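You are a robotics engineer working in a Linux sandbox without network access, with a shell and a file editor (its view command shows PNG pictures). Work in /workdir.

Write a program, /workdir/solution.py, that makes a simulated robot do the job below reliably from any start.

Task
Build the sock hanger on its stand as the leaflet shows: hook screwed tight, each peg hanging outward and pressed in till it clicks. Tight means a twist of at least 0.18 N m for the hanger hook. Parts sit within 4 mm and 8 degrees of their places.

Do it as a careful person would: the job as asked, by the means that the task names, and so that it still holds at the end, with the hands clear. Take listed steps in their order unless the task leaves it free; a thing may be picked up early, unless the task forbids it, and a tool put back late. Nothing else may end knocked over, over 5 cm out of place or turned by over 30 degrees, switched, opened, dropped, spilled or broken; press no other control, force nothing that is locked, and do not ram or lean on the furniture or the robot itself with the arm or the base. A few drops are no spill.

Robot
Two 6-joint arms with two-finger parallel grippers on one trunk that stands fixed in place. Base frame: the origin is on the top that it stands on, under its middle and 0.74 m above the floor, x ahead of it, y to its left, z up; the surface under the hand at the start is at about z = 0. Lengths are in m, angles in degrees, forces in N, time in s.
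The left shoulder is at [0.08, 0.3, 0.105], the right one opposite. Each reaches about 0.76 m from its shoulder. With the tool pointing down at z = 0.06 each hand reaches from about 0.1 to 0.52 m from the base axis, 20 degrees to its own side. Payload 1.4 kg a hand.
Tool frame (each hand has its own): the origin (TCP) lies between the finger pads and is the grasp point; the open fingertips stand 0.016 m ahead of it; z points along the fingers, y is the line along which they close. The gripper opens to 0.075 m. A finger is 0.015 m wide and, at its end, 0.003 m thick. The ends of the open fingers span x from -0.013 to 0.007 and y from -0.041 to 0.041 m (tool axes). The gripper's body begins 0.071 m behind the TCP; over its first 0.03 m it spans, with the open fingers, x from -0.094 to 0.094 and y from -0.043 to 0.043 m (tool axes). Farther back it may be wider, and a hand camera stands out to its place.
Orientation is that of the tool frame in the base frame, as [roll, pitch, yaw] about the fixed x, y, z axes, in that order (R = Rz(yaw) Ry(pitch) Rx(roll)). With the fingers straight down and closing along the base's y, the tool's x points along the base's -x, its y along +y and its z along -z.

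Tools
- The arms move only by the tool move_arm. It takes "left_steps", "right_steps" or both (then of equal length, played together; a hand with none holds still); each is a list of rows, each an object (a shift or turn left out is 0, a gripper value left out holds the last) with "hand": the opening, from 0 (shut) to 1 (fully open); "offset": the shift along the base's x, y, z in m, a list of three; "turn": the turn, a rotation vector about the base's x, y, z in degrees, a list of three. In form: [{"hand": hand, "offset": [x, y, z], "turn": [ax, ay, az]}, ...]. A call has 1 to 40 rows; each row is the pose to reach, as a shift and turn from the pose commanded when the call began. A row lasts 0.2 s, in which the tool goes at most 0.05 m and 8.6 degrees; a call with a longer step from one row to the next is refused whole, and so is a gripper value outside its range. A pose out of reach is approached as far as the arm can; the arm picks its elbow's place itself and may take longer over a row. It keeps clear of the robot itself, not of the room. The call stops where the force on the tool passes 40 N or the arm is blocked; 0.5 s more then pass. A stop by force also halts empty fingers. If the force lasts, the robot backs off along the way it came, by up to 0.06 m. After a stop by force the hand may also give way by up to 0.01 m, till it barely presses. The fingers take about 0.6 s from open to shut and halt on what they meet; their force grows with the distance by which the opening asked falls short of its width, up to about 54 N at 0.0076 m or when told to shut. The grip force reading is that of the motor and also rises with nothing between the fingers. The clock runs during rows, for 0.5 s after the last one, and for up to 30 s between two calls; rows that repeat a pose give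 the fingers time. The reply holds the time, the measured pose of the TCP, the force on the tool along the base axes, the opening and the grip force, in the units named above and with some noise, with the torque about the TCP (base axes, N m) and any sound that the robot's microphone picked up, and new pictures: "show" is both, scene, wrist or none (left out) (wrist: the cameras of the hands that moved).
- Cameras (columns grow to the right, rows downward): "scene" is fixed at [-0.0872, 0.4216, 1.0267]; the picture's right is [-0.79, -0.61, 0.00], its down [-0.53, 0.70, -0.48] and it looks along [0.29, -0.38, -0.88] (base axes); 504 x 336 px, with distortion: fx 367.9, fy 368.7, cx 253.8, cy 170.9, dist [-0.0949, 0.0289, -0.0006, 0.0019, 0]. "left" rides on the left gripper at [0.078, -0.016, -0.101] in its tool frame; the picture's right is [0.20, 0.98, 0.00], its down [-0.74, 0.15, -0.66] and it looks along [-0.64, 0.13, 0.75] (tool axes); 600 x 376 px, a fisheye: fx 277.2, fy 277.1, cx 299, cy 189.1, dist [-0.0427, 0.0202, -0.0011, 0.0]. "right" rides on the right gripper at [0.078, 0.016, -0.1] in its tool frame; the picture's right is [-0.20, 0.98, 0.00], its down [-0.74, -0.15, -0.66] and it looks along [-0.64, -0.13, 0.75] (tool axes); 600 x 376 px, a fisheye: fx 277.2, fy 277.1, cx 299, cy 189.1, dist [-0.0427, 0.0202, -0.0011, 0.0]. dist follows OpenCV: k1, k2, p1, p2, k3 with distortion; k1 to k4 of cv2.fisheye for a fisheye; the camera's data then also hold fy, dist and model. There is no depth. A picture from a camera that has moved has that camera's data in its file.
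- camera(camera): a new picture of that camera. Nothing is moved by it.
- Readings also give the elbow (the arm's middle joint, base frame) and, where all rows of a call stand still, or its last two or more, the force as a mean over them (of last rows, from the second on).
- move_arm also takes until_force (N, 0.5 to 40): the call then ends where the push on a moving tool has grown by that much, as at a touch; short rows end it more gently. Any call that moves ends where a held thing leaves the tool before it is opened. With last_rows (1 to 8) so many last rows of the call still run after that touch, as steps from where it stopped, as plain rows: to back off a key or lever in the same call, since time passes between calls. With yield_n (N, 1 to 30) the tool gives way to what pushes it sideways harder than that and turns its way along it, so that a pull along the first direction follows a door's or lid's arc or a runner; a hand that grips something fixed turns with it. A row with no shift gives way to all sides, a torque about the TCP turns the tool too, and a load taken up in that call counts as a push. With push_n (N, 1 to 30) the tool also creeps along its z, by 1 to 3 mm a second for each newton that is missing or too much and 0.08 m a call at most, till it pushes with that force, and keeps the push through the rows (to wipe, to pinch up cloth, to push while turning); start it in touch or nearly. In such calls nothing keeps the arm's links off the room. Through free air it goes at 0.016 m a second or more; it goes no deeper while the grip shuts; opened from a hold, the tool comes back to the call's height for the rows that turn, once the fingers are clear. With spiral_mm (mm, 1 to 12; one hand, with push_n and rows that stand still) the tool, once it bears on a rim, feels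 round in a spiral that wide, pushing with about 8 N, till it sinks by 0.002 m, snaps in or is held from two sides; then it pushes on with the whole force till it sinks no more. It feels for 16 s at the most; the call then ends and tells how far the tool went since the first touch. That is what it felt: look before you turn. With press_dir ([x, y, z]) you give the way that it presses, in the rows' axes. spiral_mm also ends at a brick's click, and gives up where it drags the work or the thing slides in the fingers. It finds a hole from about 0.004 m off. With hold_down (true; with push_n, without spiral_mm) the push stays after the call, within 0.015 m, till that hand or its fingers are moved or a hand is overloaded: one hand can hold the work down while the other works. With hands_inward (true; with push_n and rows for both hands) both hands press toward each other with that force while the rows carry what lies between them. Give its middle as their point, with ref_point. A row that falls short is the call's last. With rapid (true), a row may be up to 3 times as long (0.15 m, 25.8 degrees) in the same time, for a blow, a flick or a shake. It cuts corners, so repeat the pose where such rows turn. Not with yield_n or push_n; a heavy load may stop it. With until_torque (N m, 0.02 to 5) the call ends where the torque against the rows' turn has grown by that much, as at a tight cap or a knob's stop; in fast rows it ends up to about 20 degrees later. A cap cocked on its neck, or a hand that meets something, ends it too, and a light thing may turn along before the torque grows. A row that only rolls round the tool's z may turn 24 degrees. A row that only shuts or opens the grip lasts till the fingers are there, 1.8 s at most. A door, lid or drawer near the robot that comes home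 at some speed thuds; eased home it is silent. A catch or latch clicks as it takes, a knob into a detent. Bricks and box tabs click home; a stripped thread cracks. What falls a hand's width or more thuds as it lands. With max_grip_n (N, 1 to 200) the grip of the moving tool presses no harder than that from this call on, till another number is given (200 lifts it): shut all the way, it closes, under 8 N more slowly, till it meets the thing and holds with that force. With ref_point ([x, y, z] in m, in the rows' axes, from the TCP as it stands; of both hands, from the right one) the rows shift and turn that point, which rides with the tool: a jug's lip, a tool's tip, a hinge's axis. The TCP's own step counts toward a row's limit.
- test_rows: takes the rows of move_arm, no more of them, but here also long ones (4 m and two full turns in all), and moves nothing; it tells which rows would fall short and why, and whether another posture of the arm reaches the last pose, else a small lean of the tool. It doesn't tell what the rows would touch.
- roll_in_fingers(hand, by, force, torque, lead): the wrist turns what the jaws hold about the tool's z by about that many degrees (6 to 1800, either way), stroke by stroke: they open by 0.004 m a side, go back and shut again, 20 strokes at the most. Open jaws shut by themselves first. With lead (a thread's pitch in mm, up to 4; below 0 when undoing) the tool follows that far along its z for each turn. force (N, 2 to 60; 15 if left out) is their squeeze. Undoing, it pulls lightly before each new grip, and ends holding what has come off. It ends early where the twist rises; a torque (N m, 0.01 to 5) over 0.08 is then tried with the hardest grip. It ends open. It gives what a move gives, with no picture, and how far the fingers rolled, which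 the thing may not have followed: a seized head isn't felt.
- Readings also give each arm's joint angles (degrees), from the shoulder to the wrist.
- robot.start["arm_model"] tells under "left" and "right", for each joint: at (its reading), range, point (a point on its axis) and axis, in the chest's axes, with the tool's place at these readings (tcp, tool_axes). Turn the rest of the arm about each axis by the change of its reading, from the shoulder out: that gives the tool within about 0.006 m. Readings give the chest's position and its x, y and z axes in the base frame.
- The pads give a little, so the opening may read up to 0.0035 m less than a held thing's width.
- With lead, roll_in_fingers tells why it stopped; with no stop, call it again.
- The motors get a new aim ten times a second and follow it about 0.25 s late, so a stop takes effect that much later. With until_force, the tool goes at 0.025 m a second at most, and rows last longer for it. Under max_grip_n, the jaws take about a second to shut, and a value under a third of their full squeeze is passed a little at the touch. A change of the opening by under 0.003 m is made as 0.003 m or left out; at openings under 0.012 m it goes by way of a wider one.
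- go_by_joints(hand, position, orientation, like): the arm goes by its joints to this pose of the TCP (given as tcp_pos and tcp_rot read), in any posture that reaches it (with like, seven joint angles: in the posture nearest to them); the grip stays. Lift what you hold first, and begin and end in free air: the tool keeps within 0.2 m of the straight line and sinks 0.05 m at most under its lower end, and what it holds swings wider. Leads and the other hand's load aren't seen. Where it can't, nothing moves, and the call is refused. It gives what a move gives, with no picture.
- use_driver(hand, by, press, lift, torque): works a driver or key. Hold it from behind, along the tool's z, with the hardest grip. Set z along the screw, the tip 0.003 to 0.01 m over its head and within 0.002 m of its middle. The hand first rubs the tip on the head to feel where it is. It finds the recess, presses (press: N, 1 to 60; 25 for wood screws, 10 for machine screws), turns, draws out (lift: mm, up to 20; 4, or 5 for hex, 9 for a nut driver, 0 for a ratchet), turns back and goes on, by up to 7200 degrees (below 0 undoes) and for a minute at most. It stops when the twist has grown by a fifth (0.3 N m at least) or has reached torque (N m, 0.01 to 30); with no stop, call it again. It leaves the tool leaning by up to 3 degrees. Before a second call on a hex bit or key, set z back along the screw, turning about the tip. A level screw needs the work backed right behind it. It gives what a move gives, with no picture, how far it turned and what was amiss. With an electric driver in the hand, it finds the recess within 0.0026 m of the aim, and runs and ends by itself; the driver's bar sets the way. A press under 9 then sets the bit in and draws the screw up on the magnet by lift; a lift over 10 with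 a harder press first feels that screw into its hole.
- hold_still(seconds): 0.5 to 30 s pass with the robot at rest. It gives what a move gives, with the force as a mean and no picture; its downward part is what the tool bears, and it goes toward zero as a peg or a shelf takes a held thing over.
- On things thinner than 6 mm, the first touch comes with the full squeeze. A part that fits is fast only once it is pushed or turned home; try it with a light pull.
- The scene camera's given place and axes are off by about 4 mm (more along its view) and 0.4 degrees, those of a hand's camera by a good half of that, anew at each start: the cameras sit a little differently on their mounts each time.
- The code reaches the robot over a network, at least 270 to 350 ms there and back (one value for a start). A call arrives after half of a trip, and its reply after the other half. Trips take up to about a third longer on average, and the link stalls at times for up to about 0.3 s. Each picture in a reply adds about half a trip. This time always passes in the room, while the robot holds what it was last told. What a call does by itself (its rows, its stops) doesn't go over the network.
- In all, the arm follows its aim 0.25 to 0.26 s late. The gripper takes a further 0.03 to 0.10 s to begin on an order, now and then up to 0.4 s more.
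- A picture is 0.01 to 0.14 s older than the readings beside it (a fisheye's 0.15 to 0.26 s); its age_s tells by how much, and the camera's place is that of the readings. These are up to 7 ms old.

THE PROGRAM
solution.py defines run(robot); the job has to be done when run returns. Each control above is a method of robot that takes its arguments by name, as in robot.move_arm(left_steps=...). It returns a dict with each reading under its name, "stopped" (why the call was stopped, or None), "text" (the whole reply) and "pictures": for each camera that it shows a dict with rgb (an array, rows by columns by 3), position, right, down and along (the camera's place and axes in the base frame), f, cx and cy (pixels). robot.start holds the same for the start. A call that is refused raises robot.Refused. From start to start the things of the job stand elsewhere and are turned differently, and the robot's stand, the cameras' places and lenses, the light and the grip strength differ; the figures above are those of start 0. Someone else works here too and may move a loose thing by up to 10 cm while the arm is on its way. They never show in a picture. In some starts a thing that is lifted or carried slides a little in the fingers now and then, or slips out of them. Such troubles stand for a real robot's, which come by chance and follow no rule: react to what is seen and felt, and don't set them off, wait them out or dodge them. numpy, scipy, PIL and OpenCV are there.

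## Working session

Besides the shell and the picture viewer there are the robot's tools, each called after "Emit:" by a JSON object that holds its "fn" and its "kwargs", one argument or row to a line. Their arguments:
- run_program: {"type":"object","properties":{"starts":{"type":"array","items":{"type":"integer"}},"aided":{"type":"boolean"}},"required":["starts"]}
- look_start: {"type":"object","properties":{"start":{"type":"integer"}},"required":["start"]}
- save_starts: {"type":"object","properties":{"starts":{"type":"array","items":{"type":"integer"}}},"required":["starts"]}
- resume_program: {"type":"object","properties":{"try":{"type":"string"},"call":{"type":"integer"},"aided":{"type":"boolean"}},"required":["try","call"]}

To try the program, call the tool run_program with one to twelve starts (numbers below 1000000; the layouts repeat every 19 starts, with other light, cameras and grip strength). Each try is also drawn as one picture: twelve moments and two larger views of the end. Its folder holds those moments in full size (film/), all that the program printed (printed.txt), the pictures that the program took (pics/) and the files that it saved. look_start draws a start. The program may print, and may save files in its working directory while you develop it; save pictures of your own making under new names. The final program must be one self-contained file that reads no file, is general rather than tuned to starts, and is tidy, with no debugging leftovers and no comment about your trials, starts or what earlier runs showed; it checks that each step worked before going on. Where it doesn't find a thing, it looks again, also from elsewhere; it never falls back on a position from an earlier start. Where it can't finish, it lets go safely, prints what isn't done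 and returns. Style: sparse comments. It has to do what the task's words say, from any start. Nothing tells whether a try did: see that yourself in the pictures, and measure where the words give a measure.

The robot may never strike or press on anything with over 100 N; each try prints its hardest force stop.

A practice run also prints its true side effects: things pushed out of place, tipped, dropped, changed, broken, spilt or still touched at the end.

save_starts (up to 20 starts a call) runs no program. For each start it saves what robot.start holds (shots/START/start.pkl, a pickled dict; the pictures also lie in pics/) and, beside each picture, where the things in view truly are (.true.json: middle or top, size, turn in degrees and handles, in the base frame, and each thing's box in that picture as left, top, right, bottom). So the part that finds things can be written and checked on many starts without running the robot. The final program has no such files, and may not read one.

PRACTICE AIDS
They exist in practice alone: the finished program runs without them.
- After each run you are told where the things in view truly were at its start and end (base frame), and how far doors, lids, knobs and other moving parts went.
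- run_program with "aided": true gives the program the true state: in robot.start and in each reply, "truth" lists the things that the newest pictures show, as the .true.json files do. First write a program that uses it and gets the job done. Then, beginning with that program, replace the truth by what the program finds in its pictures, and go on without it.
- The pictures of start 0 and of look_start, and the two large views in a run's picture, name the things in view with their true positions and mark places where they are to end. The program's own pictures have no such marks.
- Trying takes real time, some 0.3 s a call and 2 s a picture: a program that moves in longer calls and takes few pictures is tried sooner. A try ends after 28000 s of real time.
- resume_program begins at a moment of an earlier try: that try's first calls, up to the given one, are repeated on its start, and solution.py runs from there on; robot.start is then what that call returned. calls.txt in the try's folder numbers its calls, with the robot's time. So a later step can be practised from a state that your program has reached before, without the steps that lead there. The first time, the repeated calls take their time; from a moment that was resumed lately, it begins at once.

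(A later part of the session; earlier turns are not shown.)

```bash
cd /workdir; cat src/m_job.py src/n_fasten.py src/o_run.py
```

```text
# ---------------------------------------------------------------- putting parts in their places

class Builder(Skills):
    def __init__(self, robot):
        super().__init__(robot)
        self.filled, self.twist = {}, 0.0

    def place(self, kind, slot):
        """Where a part belongs, going by the parts under it as they were last seen."""
        if kind is HUBS:
            return self.world.stand.T @ shift(0, 0, 0.070)
        hub = self.filled[HUBS, 0].T
        hub = flat(*hub[:3, 3], yaw_of(hub))
        if kind is ARMS:
            return hub @ flat(0, 0, 0.020, slot * 45 * DEG) @ shift(0.030, 0, 0)
        if kind is PEGS:
            arm = self.filled[ARMS, slot].T
            return flat(*apply(arm, (0.0905, 0, 0.0145)), yaw_of(arm))
        return hub @ shift(0, 0, 0.032 if kind is COVERS else 0.050)

    def variants(self, kind):
        """The ways in which a part may be offered to its place, with their costs."""
        if kind is PEGS:
            return [(np.eye(4), 0.0), (pose((-0.0004, 0, 0), rot((0, -5 * DEG, 0))), 2.0)]
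        count, phase = {HUBS: (4, self.twist), COVERS: (12, 0), HOOKS: (24, 0)}.get(kind, (1, 0))
        return [(flat(0, 0, 0, phase + k * 2 * math.pi / count), 0.0) for k in range(count)]

    def goals(self, kind, slot):
        return [(self.place(kind, slot) @ V, extra) for V, extra in self.variants(kind)]

    def empty(self, kind):
        return [slot for slot in range(kind.count) if (kind, slot) not in self.filled]

    def bearing(self, hand):
        x, y = (self.world.stand.T[:3, 3] - hand.chain.base)[:2]
        return math.atan2(y, x)

    def proud(self, hand, place):
        tip = hand.thing.kind.tip
        return (apply(hand.T @ hand.thing.T, tip) - apply(place, tip))[2]

    def seat(self, hand, place):
        """Lowers the held part into its place, or lifts it out again; place() tells where that now is."""
        thing = hand.thing
        kind = thing.kind

        def tool(dz):
            return raised(place() @ inv(thing.T), dz)

        def height(reply):
            self.look(hand, reply)
            return self.proud(hand, place())

        away = between(hand.T, tool(kind.entry))
        if norm(away[:3]) > 0.015 or norm(away[3:]) > 8 * DEG:
            height(self.travel(hand, self.above(hand, tool(kind.entry), 0.012), picture=True))
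        height(hand.go(tool(kind.entry + 0.005), picture=True))
        tip = apply(thing.T, kind.tip)
        hand.settle(tool(kind.entry + 0.004), (0.7, 0.7, 3), tip)
        level, reach = kind.entry, 0.0055
        for _ in range(8):
            dz, drift = max(level - reach, kind.proud - 0.002), np.zeros(3)
            now = height(hand.go(tool(dz), 0.003, True, picture=True))
            for radius, turns in ((0.0025, 3), (0.0045, 6)):
                if now > max(level - 0.002, kind.proud + 0.0015):
                    now = height(hand.wiggle(pose(-drift) @ tool(dz), radius, tip, 1.5 * DEG, turns, picture=True))
                    drift = np.clip(0.7 * hand.miss(tool(dz), tip), -0.002, 0.002) * (1, 1, 0)
            if now < kind.proud + 0.0015:
                return True
            if now > level - 0.002:
                break
            level, reach = now, 0.009
        hand.go(self.above(hand, tool(kind.entry), 0.009), 0.005)
        return False

    def fit(self, hand, slot):
        """Brings the held part home. The hub's square foot can't be seen, so it is tried both ways round."""
        thing = hand.thing
        kind = thing.kind
        for _ in range(6 if kind in (HUBS, PEGS) else 4):
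            grasp, goals = thing.hold(), self.goals(kind, slot)
            if kind is HOOKS:
                goals = [(T, abs(wrap(heading_of(T @ grasp.T) - self.bearing(hand) - 45 * DEG)) / (15 * DEG)) for T, _ in goals]
            choice = Planner(self.world, kind, 0.2).placing(hand, grasp, goals, thing)[1]
            if choice is None:
                break
            variant = self.variants(kind)[choice][0]
            if self.seat(hand, lambda: self.place(kind, slot) @ variant):
                return
            self.twist = 45 * DEG - self.twist
        raise Trouble(f"the {kind.name} does not go in")

    def start_thread(self, hand):
        """Gives the hook its first part turn, as far round as the hand gets."""
        T, centre, angle = raised(hand.T, -0.0015), self.place(HOOKS, 0)[:3, 3], 0.0
        while angle > -100 * DEG and hand.room(raised(swung(T, centre, angle - 10 * DEG), 0.012)) > 3 * DEG:
            angle -= 10 * DEG
        hand.sweep(T, centre, angle)

    def release(self, hand, spread=SEATED):
        """Lets go, rises and looks how the part has come to rest."""
        grasp = hand.thing.grasp
        hand.send([hand.read])
        thing = hand.let_go()
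        hand.grip(grasp.open)
        reply = hand.go(self.above(hand, hand.T, 0.03), 0.01, picture=True)
        thing.askew = True
        self.locate(hand, thing, reply, spread)
        return thing

    def set_down(self, hand, spot):
        """A standing peg is leant a little toward its block, so that it can't rock over that way as it settles."""
        thing = hand.thing
        if thing.kind is PEGS and tilt_of(spot) < DEG:
            spot = spot @ shift(0.014, 0, -0.052) @ pose(R=rot((0, -1.5 * DEG, 0))) @ shift(-0.014, 0, 0.052)
        self.look(hand, self.travel(hand, self.above(hand, spot @ inv(thing.T), 0.018), picture=True))
        T = spot @ inv(thing.T)
        hand.go(raised(T, 0.007))
        hand.settle(raised(T, 0.006), (3, 3, 2), tries=2)
        hand.go(raised(T, -0.004), 0.003, True)
        self.release(hand, doubt(2, 2, 1.5, 1.5, 1.5, 2))
        thing.T, thing.askew = thing.kind.rested(thing.T), False

    def put_aside(self, hand):
        thing, planner = hand.thing, Planner(self.world, hand.thing.kind, 0.5)
        hand.go(self.above(hand, hand.T, 0.02))
        grasp = thing.hold()
        for spot in planner.spots(thing, thing.kind.rests):
            if planner.cost(hand, grasp, spot, 0.03) < 2.5:
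                return self.set_down(hand, spot)
        raise Trouble(f"no room to set the {thing.kind.name} down")

    def is_home(self, thing, slot):
        kind = thing.kind
        D = inv(self.place(kind, slot)) @ thing.T
        turned = kind in (ARMS, PEGS) and abs(yaw_of(D)) > 8 * DEG
        return norm(D[:2, 3]) < 0.003 and abs(D[2, 3]) < kind.proud + 0.003 and tilt_of(D) < 8 * DEG and not turned

    def adopt(self, kind):
        """Counts as built the parts that are seen to sit in their places. Tells whether there were any."""
        found = [(slot, t) for slot in self.empty(kind) for t in self.world.of(kind, False) if self.is_home(t, slot)]
        for slot, thing in found:
            thing.built, thing.cov, thing.tried, self.filled[kind, slot] = True, SEATED if thing.cov is None else thing.cov, [], thing
        return bool(found)

    def step(self, kind):
        """Moves one part of a kind to its place, or to where it can be taken better."""
        if self.adopt(kind):
            return
        slots = {slot: self.goals(kind, slot) for slot in self.empty(kind)}
        thing, hand, grasp, slot, spot = Planner(self.world, kind).next_move(self.world.of(kind, False), slots, self.busy)
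        thing.tried.append((hand, grasp))
        self.use(hand)
        self.pick(hand, thing, grasp)
        if spot is not None:
            return self.set_down(hand, spot)
        self.fit(hand, slot)
        if kind is HOOKS:
            self.start_thread(hand)
        self.release(hand)
        if not self.adopt(kind):
            raise Trouble(f"the {kind.name} does not sit right")


# ---------------------------------------------------------------- screwing the hook on, pressing the pegs in

QUARTER = math.pi / 2
WRENCH = [hook_grasp(quarter, 50) for quarter in range(4)]
PITCH = 0.0015
TIGHT = 0.42  # N m as read: the 0.18 asked for, the joints' friction and a margin
PUSHES = [Grasp((0, 0, 0), heading, tilt, 0, lean_cost(tilt, 15), 0,
                shift(*(rot(UP * heading * DEG) @ (0.006 * math.cos(tilt * DEG) * np.sign(tilt + 1), 0, 0.0072))) @ shift(0.001, 0, 0))
          for heading in range(0, 360, 30) for tilt in range(-10, 71, 10)]
HOLDS = [Grasp(rot(UP * (heading + side) * DEG) @ (-27, 0, 3.8), heading, tilt, 0, lean_cost(tilt, 50) + abs(side) / 100, 0)
         for heading in range(0, 360, 15) for side in (0, 50, -50) for tilt in range(30, 81, 10)]


def upright(T):
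    return flat(*T[:3, 3], yaw_of(T))


class Fastener(Builder):
    def swing(self, hand):
        """How far to either side of its bearing a hand can swing round the hook."""
        hook = self.filled[HOOKS, 0]
        around = obstacles(self.world, hand, [hook], False)
        for half in range(0, 56, 4):
            for side in (1, -1):
                T = flat(*hook.T[:3, 3], self.bearing(hand) + side * half * DEG) @ WRENCH[0].T
                if hand.room(T) < 3 * DEG or around.gap(hand.shapes(T, STROKE)) < 0.008:
                    return (half - 4) * DEG
        return 52 * DEG

    @contextlib.contextmanager
    def wrench_hand(self):
        """The hand that gets farthest round the hook; it lets go and rises whatever happens."""
        hand = max(self.hands, key=lambda h: (self.swing(h), h is self.busy))
        self.use(hand)
        try:
            yield hand
        finally:
            hand.send([hand.read])
            hand.grip(STROKE)
            hand.go(self.above(hand, hand.T, 0.02))

    def straddle(self, hand, high, near, check):
        """Puts the open fingers round the hook's ring, heading at most a quarter turn short of high."""
        hook = self.filled[HOOKS, 0]
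        heading = high - (high - yaw_of(hook.T)) % QUARTER
        grasp = WRENCH[round((heading - yaw_of(hook.T)) / QUARTER) % 4]
        T, centre = upright(hook.T) @ grasp.T, hook.T[:3, 3]
        if near:
            turn = wrap(heading - heading_of(hand.T))
            reply = hand.sweep(swung(T, centre, -turn), centre, turn, opening=STROKE, picture=check)
        else:
            reply = self.travel(hand, T, STROKE, check)
        if check:
            self.locate(hand, hook, reply, doubt(1, 1, 1, 1.5, 1.5, 2 if near else 4))
            T = upright(hook.T) @ grasp.T
            hand.settle(T, (1.2, 1.2, 3), tries=2)
        return T, grasp

    def tighten(self, hand, T, grasp, low):
        """Turns on in small steps with the hardest grip. Tells whether the hook took the twist."""
        centre, firm = self.filled[HOOKS, 0].T[:3, 3], 0
        angle = wrap(heading_of(hand.T) - heading_of(T))
        while firm < 2 and angle > wrap(low - heading_of(T)) and hand.opening < grasp.width + 0.004:
            hand.sweep(swung(T, centre, angle), centre, -6 * DEG, opening=0.0)
            angle, firm = angle - 6 * DEG, firm + 1 if hand.torque[2] > TIGHT else 0
        hand.send([hand.read])
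        hand.grip(STROKE)
        return firm == 2

    def screw(self):
        """Quarter turns, gripping the ring by its faces and by its rim in turn."""
        hook = self.filled[HOOKS, 0]
        with self.wrench_hand() as hand:
            high = self.bearing(hand) + self.swing(hand)
            low, stiff = high - 100 * DEG, False
            for stroke in range(45):
                T, grasp = self.straddle(hand, high, stroke > 0, stiff or stroke % 3 == 0)
                before = heading_of(hand.T)
                reply = hand.sweep(T, hook.T[:3, 3], wrap(low - heading_of(T)), opening=grasp.width - 0.004, until_torque=0.3)
                stiff = bool(reply["stopped"]) or hand.torque[2] > 0.3
                tight = stiff and self.tighten(hand, T, grasp, low)
                turned = wrap(heading_of(hand.T) - before)
                hook.T = flat(*hook.T[:2, 3], hook.T[2, 3] + PITCH * turned / (2 * math.pi), yaw_of(hook.T) + turned)
                if tight:
                    self.locate(hand, hook, None, doubt(1, 1, 1.5, 1.5, 1.5, 4))
                    if hook.T[2, 3] > self.place(HOOKS, 0)[2, 3] + 0.003:
                        raise Trouble("the hook is stiff before it is down")
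                    hook.fast = True
                    return
        raise Trouble("the hook does not get tight")

    def skew(self):
        """How far the hanger has turned in the play that it has in the stand."""
        heads = [apply(inv(self.world.stand.T) @ arm.T, (0.0905, 0, 0)) for arm in self.world.of(ARMS)]
        return float(np.mean([wrap(math.atan2(y, x), 45 * DEG) for x, y, _ in heads]))

    def straighten(self):
        """Turns the hanger, by its hook, to the middle of that play."""
        if abs(self.skew()) < 1.0 * DEG:
            return
        with self.wrench_hand() as hand:
            T, grasp = self.straddle(hand, self.bearing(hand) + 45 * DEG, False, True)
            centre, angle = self.filled[HOOKS, 0].T[:3, 3], 0.0
            self.look(hand, hand.grip(grasp.width - 0.003, picture=True))
            for _ in range(4):
                if abs(self.skew()) > 0.6 * DEG and abs(hand.torque[2]) < 0.2:
                    angle -= np.clip(self.skew(), -2 * DEG, 2 * DEG)
                    self.look(hand, hand.go(swung(T, centre, angle), touching=True, picture=True))

    def pushes(self, hand, slot):
        """The ways for a hand to press a peg: cost, grasp, and the hand's shapes and bones there."""
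        peg, around, ways = self.filled[PEGS, slot], obstacles(self.world, hand, other=False), []
        far = max(0.0, norm((peg.T[:3, 3] - hand.chain.base)[:2]) - 0.35)
        for grasp in PUSHES:
            T = raised(upright(peg.T) @ grasp.T, 0.003)
            cost = strain(hand, T, 0.0, around, 0.015)
            if cost is not None and hand.room(raised(T, -0.05 - 0.25 * far)) > DEG:
                q = hand.chain.solve(T)
                again = sum(1 + (g.name[1] == grasp.name[1]) for h, g in peg.tried if h is hand)
                ways.append((cost + grasp.cost + 0.3 * abs(q[5]) + 15 * far + again, grasp, hand.shapes(T, 0.0), hand.bones(q)))
        return sorted(ways, key=lambda w: w[0])[:12]

    def plan_pressing(self, slots):
        """The hand to press, the pose in which the other holds the hanger down, and a grasp for each slot it is to do."""
        ways = {(hand, slot): self.pushes(hand, slot) for hand in self.hands for slot in slots}
        plans, least = [], dict.fromkeys(slots, math.inf)
        for hand in self.hands:
            holder = self.other(hand)
            around, holds = obstacles(self.world, holder, other=False), []
            for grasp in HOLDS if any(ways[hand, slot] for slot in slots) else ():
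                T = self.place(COVERS, 0) @ grasp.T
                cost = strain(holder, raised(T, 0.003), 0.0, around, 0.02)
                if cost is not None:
                    holds.append((cost + grasp.cost, T))
            for cost, T in sorted(holds, key=lambda h: h[0])[:30]:
                body, bones, chosen = Obstacles(holder.shapes(T, 0.0)), holder.bones(holder.chain.solve(T)), {}
                for slot in slots:
                    for way in ways[hand, slot]:
                        if cdist(way[3], bones).min() > ARMS_APART and body.gap(way[2], 0.031, 0.03) > 0.03:
                            chosen[slot], least[slot] = way, min(least[slot], way[0])
                            break
                plans.append((cost, hand, T, chosen))
        best = -math.inf, None
        for cost, hand, T, chosen in plans:
            good = {slot: way for slot, way in chosen.items() if way[0] < least[slot] + 1.5}
            worth = sum(4 + least[slot] - way[0] for slot, way in good.items()) - cost
            if good and worth > best[0]:
                best = worth, (hand, T, {slot: way[1] for slot, way in good.items()})
        if best[1] is None:
            raise Trouble("no way to press the last pegs")
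        return best[1]

    def hold_down(self, hand, T):
        local = inv(self.place(COVERS, 0)) @ T
        self.look(hand, self.travel(hand, self.above(hand, T, 0.02), 0.0, picture=True))
        T = self.place(COVERS, 0) @ local
        hand.go(raised(T, 0.005))
        hand.bear(T, 4.0)

    def press(self, hand, slot, grasp):
        """Pushes on a peg's block with the shut fingers till it snaps in."""
        peg = self.filled[PEGS, slot]

        def tool():
            place = self.place(PEGS, slot)
            return flat(*place[:2, 3], max(peg.T[2, 3], place[2, 3] + 0.002), yaw_of(place)) @ grasp.T

        peg.tried.append((hand, grasp))
        self.locate(hand, peg, self.travel(hand, self.above(hand, tool(), 0.018), 0.0, picture=True), SEATED)
        if not self.is_home(peg, slot):
            raise Lost(peg, "does not sit right")
        hand.go(raised(tool(), 0.005))
        hand.settle(raised(tool(), 0.004), (1, 1, 3), apply(inv(grasp.T), (0, 0, 0.0072)), 2)
        snaps = hand.snaps
        try:
            hand.bear(tool(), 30.0)
        finally:
            hand.send(hand.steps(hand.read))
            reply = hand.go(self.above(hand, hand.T, 0.02), 0.01, picture=True)
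        peg.fast = hand.snaps > snaps
        self.look(hand, reply)

    def press_pegs(self):
        """One hand holds the hanger down, or it would tip; the other presses the pegs that it gets at."""
        hand, hold, grasps = self.plan_pressing([slot for slot in range(PEGS.count) if not self.filled[PEGS, slot].fast])
        holder = self.other(hand)
        self.use(holder)
        try:
            self.hold_down(holder, hold)
            for slot in sorted(grasps, key=lambda slot: wrap(yaw_of(self.place(PEGS, slot)) - heading_of(hold))):
                self.press(hand, slot, grasps[slot])
        finally:
            holder.go(self.above(holder, holder.T, 0.025), 0.01)
        self.use(holder)
        if not all(self.filled[PEGS, slot].fast for slot in grasps):
            raise Trouble("a peg did not click")


# ---------------------------------------------------------------- the whole job

class Job(Fastener):
    def __init__(self, robot):
        super().__init__(robot)
        self.ready = self.straight = False
        self.hunts = 0

    def begin(self):
        self.survey()
        if len(self.world.fixtures()) < 3:
            raise Trouble("the stand, the leaflet or the peg rack can't be found")
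        for hand in self.hands:
            self.park(hand)
        for hand in self.hands:
            self.use(hand)
            self.get_bearings(hand)
        self.ready = True

    def to_do(self):
        """What is left, in the leaflet's order: words, action and arguments."""
        steps = [] if self.ready else [("finding the parts", self.begin)]
        for kind in KINDS:
            if self.empty(kind):
                steps.append((f"placing {len(self.empty(kind))} {kind.name}(s)", self.step, kind))
            loose = kind.count - sum(t.fast for t in self.world.of(kind))
            if kind is HOOKS and loose:
                steps.append(("tightening the hook", self.screw))
            if kind is PEGS and loose:
                steps.append((f"pressing {loose} peg(s) in", self.press_pegs))
        return steps if self.straight else steps + [("straightening the hanger", self.finish)]

    def finish(self):
        self.straighten()
        self.straight = True

    def recover(self):
        """Frees the hands and looks for what is missing."""
        for hand in self.hands:
            if hand.thing:
                self.put_aside(hand)
        if self.ready and self.world.missing() and self.hunts < 3:
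            self.hunt((self.world.lost or [self.world.stand])[-1].middle())
            self.hunts = self.hunts + 1 if self.world.missing() else 0

    def work(self):
        failures = 0
        for _ in range(90):
            if not self.to_do() or failures > 8:
                return
            try:
                self.recover()
                _, action, *args = self.to_do()[0]
                action(*args)
                failures = 0
            except Trouble as trouble:
                failures += 1
                print(f"Setback: {trouble}.")
                if isinstance(trouble, Lost):
                    self.world.lose(trouble.thing)
                    self.filled = {key: t for key, t in self.filled.items() if t is not trouble.thing}
                    self.hunts = 0

    def leave(self):
        """Sets down whatever is held and takes the hands away."""
        for hand in sorted(self.hands, key=lambda h: h is not self.busy):
            for _ in range(3):
                with contextlib.suppress(Trouble):
                    if hand.thing:
                        self.put_aside(hand)
                    self.park(hand)
                    break
            if hand.thing:
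                with contextlib.suppress(Trouble):
                    hand.go(raised(hand.T, -lowest([(hand.thing.shape, hand.T @ hand.thing.T)])), 0.005, True, until_force=6)
                hand.grip(STROKE)
                with contextlib.suppress(Trouble):
                    hand.go(self.above(hand, hand.T, 0.06))


def run(robot):
    job = Job(robot)
    for hand in job.hands:
        hand.find_fingers(robot.start)
    try:
        job.work()
    finally:
        job.leave()
    left = [step[0] for step in job.to_do()]
    print("Not done: " + ", ".join(left) + "." if left else "The sock hanger is built.")
```

```bash
cd /workdir; cat src/a_geom.py src/b_shape.py src/e_parts.py
```

```text
import contextlib
import copy
import math

import cv2
import numpy as np
from scipy.linalg import block_diag
from scipy.optimize import linear_sum_assignment
from scipy.sparse.csgraph import dijkstra
from scipy.spatial import ConvexHull
from scipy.spatial.distance import cdist
from scipy.spatial.transform import Rotation

MM = 0.001
DEG = math.pi / 180
UP = np.array([0.0, 0.0, 1.0])
HANDS = ("left", "right")
norm = np.linalg.norm
inv = np.linalg.inv


# ---------------------------------------------------------------- poses

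def rot(v):
    return cv2.Rodrigues(np.array(v, float))[0]


def rotvec(R):
    return Rotation.from_matrix(R[:3, :3]).as_rotvec()


def pose(p=(0, 0, 0), R=None):
    T = np.eye(4)
    T[:3, 3] = p
    if R is not None:
        T[:3, :3] = R
    return T


def flat(x, y, z, yaw=0.0):
    return pose((x, y, z), rot((0, 0, yaw)))


def shift(x, y, z):
    return pose((x, y, z))


def raised(T, dz):
    return shift(0, 0, dz) @ T


def swung(T, centre, angle):
    return pose(centre) @ flat(0, 0, 0, angle) @ pose(-centre) @ T


def apply(T, P):
    return np.asarray(P) @ T[:3, :3].T + T[:3, 3]


def nudge(T, d):
    return T @ pose(d[:3], rot(d[3:]))


def between(A, B):
    D = inv(A) @ B
    return np.r_[D[:3, 3], rotvec(D)]


def blend(A, B, s):
    R = rot(s * rotvec(B[:3, :3] @ A[:3, :3].T)) @ A[:3, :3]
    return pose(A[:3, 3] + s * (B[:3, 3] - A[:3, 3]), R)


def yaw_of(T):
    return math.atan2(T[1, 0], T[0, 0])


def heading_of(T):
    """Of a tool: the level direction from its camera to its fingers."""
    return math.atan2(-T[0, 1], T[1, 1])


def tilt_of(T):
    return math.acos(min(1.0, max(-1.0, T[2, 2])))


def wrap(a, period=2 * math.pi):
    return (a + period / 2) % period - period / 2


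def square_up(R):
    u, _, vt = np.linalg.svd(np.array(R, float))
    return u @ vt


def aim(heading, tilt=0.0):
    """Tool axes with the camera behind the fingers along the heading, and the fingers leaning ahead."""
    return rot((0, 0, heading)) @ rot((0, -tilt, 0)) @ np.diag([-1.0, 1.0, -1.0])


# ---------------------------------------------------------------- shapes

def circle(r, n=24, at=(0, 0), phase=0.0):
    a = phase + np.arange(n) * 2 * math.pi / n
    return np.c_[at[0] + r * np.cos(a), at[1] + r * np.sin(a)]


def rect(x0, x1, y0, y1):
    return np.array([[x0, y0], [x1, y0], [x1, y1], [x0, y1]], float)


def square(half, x=0.0):
    return rect(x - half, x + half, -half, half)


class Shape:
    """Edge samples (for fitting) and convex solids (for hiding) of a part. Built in mm, kept in m."""

    def __init__(self, colour, step=2.0):
        self.colour, self.step = colour, step
        self.rows, self.solids, self.corners = [], [], []

    def edge(self, a, b, n1, n2, smooth=False, T=None, count=None):
        a, b, n1, n2 = (np.array(v, float) for v in (a, b, n1, n2))
        if T is not None:
            a, b, n1, n2 = apply(T, a), apply(T, b), T[:3, :3] @ n1, T[:3, :3] @ n2
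        length = norm(b - a)
        count = count or max(1, int(round(length, 1) / self.step + 0.317))
        for s in (np.arange(count) + 0.5) / count:
            self.rows.append(np.r_[(a + s * (b - a)) * MM, (b - a) / length, n1, n2, smooth])

    def prism(self, poly, z0, z1, smooth=False, T=None, edges="tbs", solid=True, hole=False):
        poly = np.array(poly, float)
        d = np.roll(poly, -1, 0) - poly
        out = np.c_[d[:, 1], -d[:, 0], np.zeros(len(d))] / norm(d, axis=1)[:, None]
        side = -out if hole else out
        for i, (a, b) in enumerate(zip(poly, np.roll(poly, -1, 0))):
            if "t" in edges:
                self.edge((*a, z1), (*b, z1), UP, side[i], T=T)
            if "b" in edges:
                self.edge((*a, z0), (*b, z0), -UP, side[i], T=T)
            if "s" in edges:
                self.edge((*a, z0), (*a, z1), side[i - 1], side[i], smooth, T)
        if solid and not hole:
            A = np.vstack([out, UP, -UP])
            b = np.r_[(out[:, :2] * poly).sum(1), z1, -z0]
            V = np.vstack([np.c_[poly, np.full(len(poly), z)] for z in (z0, z1)])
            if T is not None:
                A = A @ T[:3, :3].T
                b, V = b + A @ T[:3, 3], apply(T, V)
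            self.solids.append((A, b * MM))
            self.corners.append(V * MM)

    def loft(self, sections, edges=True):
        """Joins outlines with the same number of corners, each listed round the same way."""
        sections = np.array(sections, float)
        for k, (lo, hi) in enumerate(zip(sections, sections[1:])):
            V = np.vstack([lo, hi])
            planes = np.unique(ConvexHull(V).equations.round(6), axis=0)
            self.solids.append((planes[:, :3], -planes[:, 3] * MM))
            self.corners.append(V * MM)
            side = np.cross(np.roll(hi, -1, 0) - lo, np.roll(lo, -1, 0) - hi)
            centres = (lo + hi + np.roll(lo + hi, -1, 0)) / 4
            side *= (np.sign(((centres - V.mean(0)) * side).sum(1)) / norm(side, axis=1))[:, None]
            end = (lo.mean(0) - hi.mean(0)) / norm(lo.mean(0) - hi.mean(0))
            for i in range(len(lo) if edges else 0):
                self.edge(lo[i], hi[i], side[i - 1], side[i])
                if k == 0:
                    self.edge(lo[i - 1], lo[i], side[i - 1], end)

    def cylinder(self, r, z0, z1, n=20, at=(0, 0), **kw):
        self.prism(circle(r, n, at), z0, z1, smooth=True, **kw)

    def wire(self, r, points):
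        for a, b in zip(np.array(points, float), np.array(points, float)[1:]):
            z = (b - a) / norm(b - a)
            self.cylinder(r, 0, norm(b - a), 12, T=pose(a, np.array([np.cross((0, 1, 0), z), (0, 1, 0), z]).T), edges="s")

    def done(self):
        M = np.array(self.rows)
        self.P, self.along, self.N1, self.N2 = (M[:, i:i + 3].copy() for i in (0, 3, 6, 9))
        self.smooth = M[:, 12] > 0
        self.A = np.vstack([s[0] for s in self.solids])
        self.b = np.concatenate([s[1] for s in self.solids])
        self.first = np.cumsum([0] + [len(s[1]) for s in self.solids[:-1]])
        V = np.vstack(self.corners)
        self.ribs = [np.vstack([C, (C + np.roll(C, 1, 0)) / 2, (C + np.roll(C, len(C) // 2, 0)) / 2]) for C in self.corners]
        self.middle = (V.min(0) + V.max(0)) / 2
        self.radius = norm(V - self.middle, axis=1).max()
        self.box = V.min(0), V.max(0)
        self.probes = np.vstack([V, self.P])
        self.probes = self.probes[np.unique(np.rint(self.probes / 0.003), axis=0, return_index=True)[1]]
        return self

    def distance(self, P, cap):
        """About how far the nearest of the points is from this shape, up to the cap; below 0 if inside."""
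        P = P[((P > self.box[0] - cap) & (P < self.box[1] + cap)).all(1)]
        if len(P) == 0:
            return cap
        return min(cap, float(np.maximum.reduceat(P @ self.A.T - self.b, self.first, axis=1).min()))

    def hides(self, eye, P, grow=-0.00015):
        """Which of the points lie behind this shape, seen from the eye (all in its own frame)."""
        D = P - eye
        s = np.clip((D @ (self.middle - eye)) / (D * D).sum(1), 0, 1)
        near = norm(eye + s[:, None] * D - self.middle, axis=1) < self.radius + max(grow, 0)
        hidden = np.zeros(len(P), bool)
        if near.any():
            den = (D[near] @ self.A.T).astype(np.float32)
            den[np.abs(den) < 1e-9] = 1e-9
            t = (self.b + grow - self.A @ eye).astype(np.float32) / den
            enter = np.maximum.reduceat(np.where(den < 0, t, 0), self.first, axis=1)
            leave = np.minimum.reduceat(np.where(den > 0, t, 1), self.first, axis=1)
            hidden[near] = (np.maximum(enter, 0) < np.minimum(leave, 1)).any(1)
        return hidden

    def facing(self, eye):
        V = eye - self.P
        f1, f2 = (V * self.N1).sum(1) > 0, (V * self.N2).sum(1) > 0
        return np.where(self.smooth, f1 != f2, f1 | f2)


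class Obstacles:
    """Placed shapes, and walls at the two sides."""

    def __init__(self, placed, sides=(-9.0, 9.0)):
        self.placed, self.sides = list(placed), sides
        self.centres = np.array([apply(T, s.middle) for s, T in self.placed]).reshape(-1, 3)
        self.radii = np.array([s.radius for s, _ in self.placed])

    def off_walls(self, y):
        return min(np.min(y) - self.sides[0], self.sides[1] - np.max(y))

    def gap(self, placed, cap=0.02, enough=0.0):
        """The least distance of some placed shapes from these, up to the cap."""
        for a, A in placed:
            middle = apply(A, a.middle)
            if self.off_walls(middle[1]) < a.radius + cap:
                cap = min(cap, self.off_walls(apply(A, a.probes)[:, 1]))
            for k in np.flatnonzero(norm(self.centres - middle, axis=1) < self.radii + a.radius + cap):
                b, B = self.placed[k]
                M = inv(A) @ B
                cap = b.distance(apply(inv(M), a.probes), a.distance(apply(M, b.probes), cap))
                if cap <= enough:
                    return cap
        return cap


def lowest(placed):
    return min((s.probes @ T[2, :3]).min() + T[2, 3] for s, T in placed)



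# ---------------------------------------------------------------- the parts, as measured (mm)

SIDEWAYS = pose(R=rot((math.pi / 2, 0, 0)))


def arm_shape():
    """Origin under the round hole, x toward the head."""
    s = Shape("teal")
    s.prism(rect(-7.5, 82, -5.85, 5.85), 0, 11.6)
    s.prism(rect(82, 99.1, -8.6, 8.6), 0, 14.5)
    s.prism(square(3.5, 90.5), 0, 14.5, edges="t", hole=True)
    s.prism(circle(2.85, 10), 0, 11.6, edges="t", hole=True)
    return s.done()


def hub_shape():
    """Origin under the foot, x toward a pin."""
    s = Shape("blue")
    s.cylinder(14, 0, 14, edges="")
    s.cylinder(44.8, 14, 20, 64)
    s.cylinder(20, 20, 31.8, 40)
    s.cylinder(7.04, 31.8, 48.8, 16)
    s.cylinder(3.9, 48.8, 61, 12, edges="s")
    s.cylinder(3, 61, 62, 12, edges="t")
    for k in range(8):
        s.prism([[24.9, -3], [41.9, -10], [41.9, 10], [24.9, 3]], 20, 31.2, T=flat(0, 0, 0, (k + 0.5) * 45 * DEG))
        s.cylinder(1.3, 20, 28.9, 8, at=(30, 0), T=flat(0, 0, 0, k * 45 * DEG), edges="t")
    return s.done()


def cover_shape():
    s = Shape("blue")
    s.cylinder(44.8, 0, 3.8, 64)
    s.cylinder(13.7, 3.8, 18.3, 32)
    s.prism(circle(7.5, 20), 0, 18.3, edges="t", hole=True)
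    return s.done()


def hook_shape():
    """Origin under the cap, the ring in the x-z plane."""
    s = Shape("white")
    s.cylinder(13.05, 0, 13.8, 12)
    s.loft([np.c_[circle(r, 12), np.full(12, z)] for r, z in ((13.05, 13.8), (4, 21))], edges=False)
    ring = [(23.5 * math.cos(a), 0, 62.5 + 23.5 * math.sin(a)) for a in np.linspace(-40, 200, 9) * DEG]
    s.wire(4, [(0, 0, 21), (0, 0, 32)] + ring)
    return s.done()


def peg_shape():
    """Origin on the pin's axis under the block, x toward the clip."""
    s = Shape("yellow", 1.5)
    s.prism([[-6.9, 0], [12.8, 0], [12.05, 7.2], [-6.9, 7.2]], -5.88, 5.88, T=SIDEWAYS)
    s.prism(square(2.76), -10, 0)
    leg = np.array([[14.9, -18.7], [19.9, -18.7], [14.55, 15.4], [11.15, 15.4]])
    s.prism(leg, -5.83, 5.83, T=SIDEWAYS)
    s.prism(([42, 0] + leg * [-1, 1])[::-1], -5.83, 5.83, T=SIDEWAYS)
    s.prism([[14.1, -52], [27.9, -52], [27.1, -18.7], [14.9, -18.7]], -5.83, 5.83, T=SIDEWAYS)
    return s.done()


def stand_shape():
    s = Shape(None, 3.0)
    s.prism(square(69.9), 0, 12.6)
    s.prism(square(30), 12.6, 83.8)
    s.prism(square(15.7), 0, 83.8, edges="t", hole=True)
    outer, inner = (circle(r, 32, phase=-2.7 * DEG) for r in (94.4, 80.1))
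    s.prism(outer, 80, 89.7, smooth=True, solid=False)
    s.prism(inner, 80, 89.7, edges="tb", hole=True)
    for i in range(32):
        s.prism([inner[i - 1], outer[i - 1], outer[i], inner[i]], 80, 89.7, edges="")
    for k in range(4):
        s.prism(rect(30, 82, -8.9, 8.9), 68.2, 79.5, T=flat(0, 0, 0, k * 90 * DEG))
    return s.done()


def rack_shape():
    """Origin under the pin of the first peg, x as the pegs face."""
    s = Shape(None, 3.0)
    s.prism(rect(4.7, 109.1, -17, 250), 0, 7.7)
    for x in (0, 72):
        s.prism(rect(x + 7.1, x + 34.9, -14.7, 165.1), 7.7, 27.1)
    return s.done()


def leaflet_shape():
    s, lean, front = Shape(None, 8.0), pose(R=rot((0, 28 * DEG, 0))), (-1, 0, 0)
    s.prism(rect(0, 1, -211, 211), 0, 300, T=lean)
    for y in (-102, 0, 102):
        s.edge((0, y, 15), (0, y, 260), front, front, T=lean, count=16)
    s.edge((0, -195, 140), (0, 195, 140), front, front, T=lean, count=24)
    s.prism([[1, 0], [200, 0], [141, 264]], -211, 211, T=SIDEWAYS, edges="")
    return s.done()


def finger_shape(side):
    """In the tool's axes, with the gripping face at y = 0."""
    s = Shape(None, 1.5)
    s.loft([[(near, side * back, z), (near, side * thick, z), (far, side * thin, z), (far, 0, z)]
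            for z, near, far, back, thick, thin in
            ((14.8, 7, -5, 0, 2.7, 2.7), (-12.75, 7, -26.6, 0.66, 7.3, 2.7), (-50, 7, -45, 3.1, 22.8, 7.3))])
    return s.done()


def box_shape(*boxes):
    s = Shape(None, 4.0)
    for x0, x1, y0, y1, z0, z1 in boxes:
        s.prism(rect(x0, x1, y0, y1), z0, z1)
    return s.done()


ARM, HUB, COVER, HOOK, PEG = arm_shape(), hub_shape(), cover_shape(), hook_shape(), peg_shape()
STAND, RACK, LEAFLET = stand_shape(), rack_shape(), leaflet_shape()
PEGS_IN_RACK = [shift(0.072 * row, 0.05 * k, 0.0602) for row in range(2) for k in range(4)]
HOOK_ON_RACK = shift(0.057, 0.230, 0.008)
FINGERS = {side: finger_shape(side) for side in (1, -1)}
FINGER_BASES = {side: box_shape((-65, 7, *sorted((0, side * 23)), -62, -48), (-90, 7, *sorted((0, side * 23)), -72, -56))
                for side in (1, -1)}
WRIST = box_shape((-92, 7, -45, 45, -100, -62), (-78, -10, -34, 34, -220, -100))
CAMERA = box_shape((-15, 15, -15, 15, -26, 2))
CAMERA_ROD = box_shape((-15, 85, -22, 22, -128, -108))
LINK = box_shape((-40, 300, -38, 38, -38, 38))
ROOM = box_shape((-30, 30, -30, 30, 0, 140))
POST = box_shape((-50, 50, -50, 50, 0, 150), (-40, 40, -105, 105, 0, 8))
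MAST = box_shape((-45, 45, -45, 45, 0, 60), (-35, 35, -35, 35, 60, 600))
```

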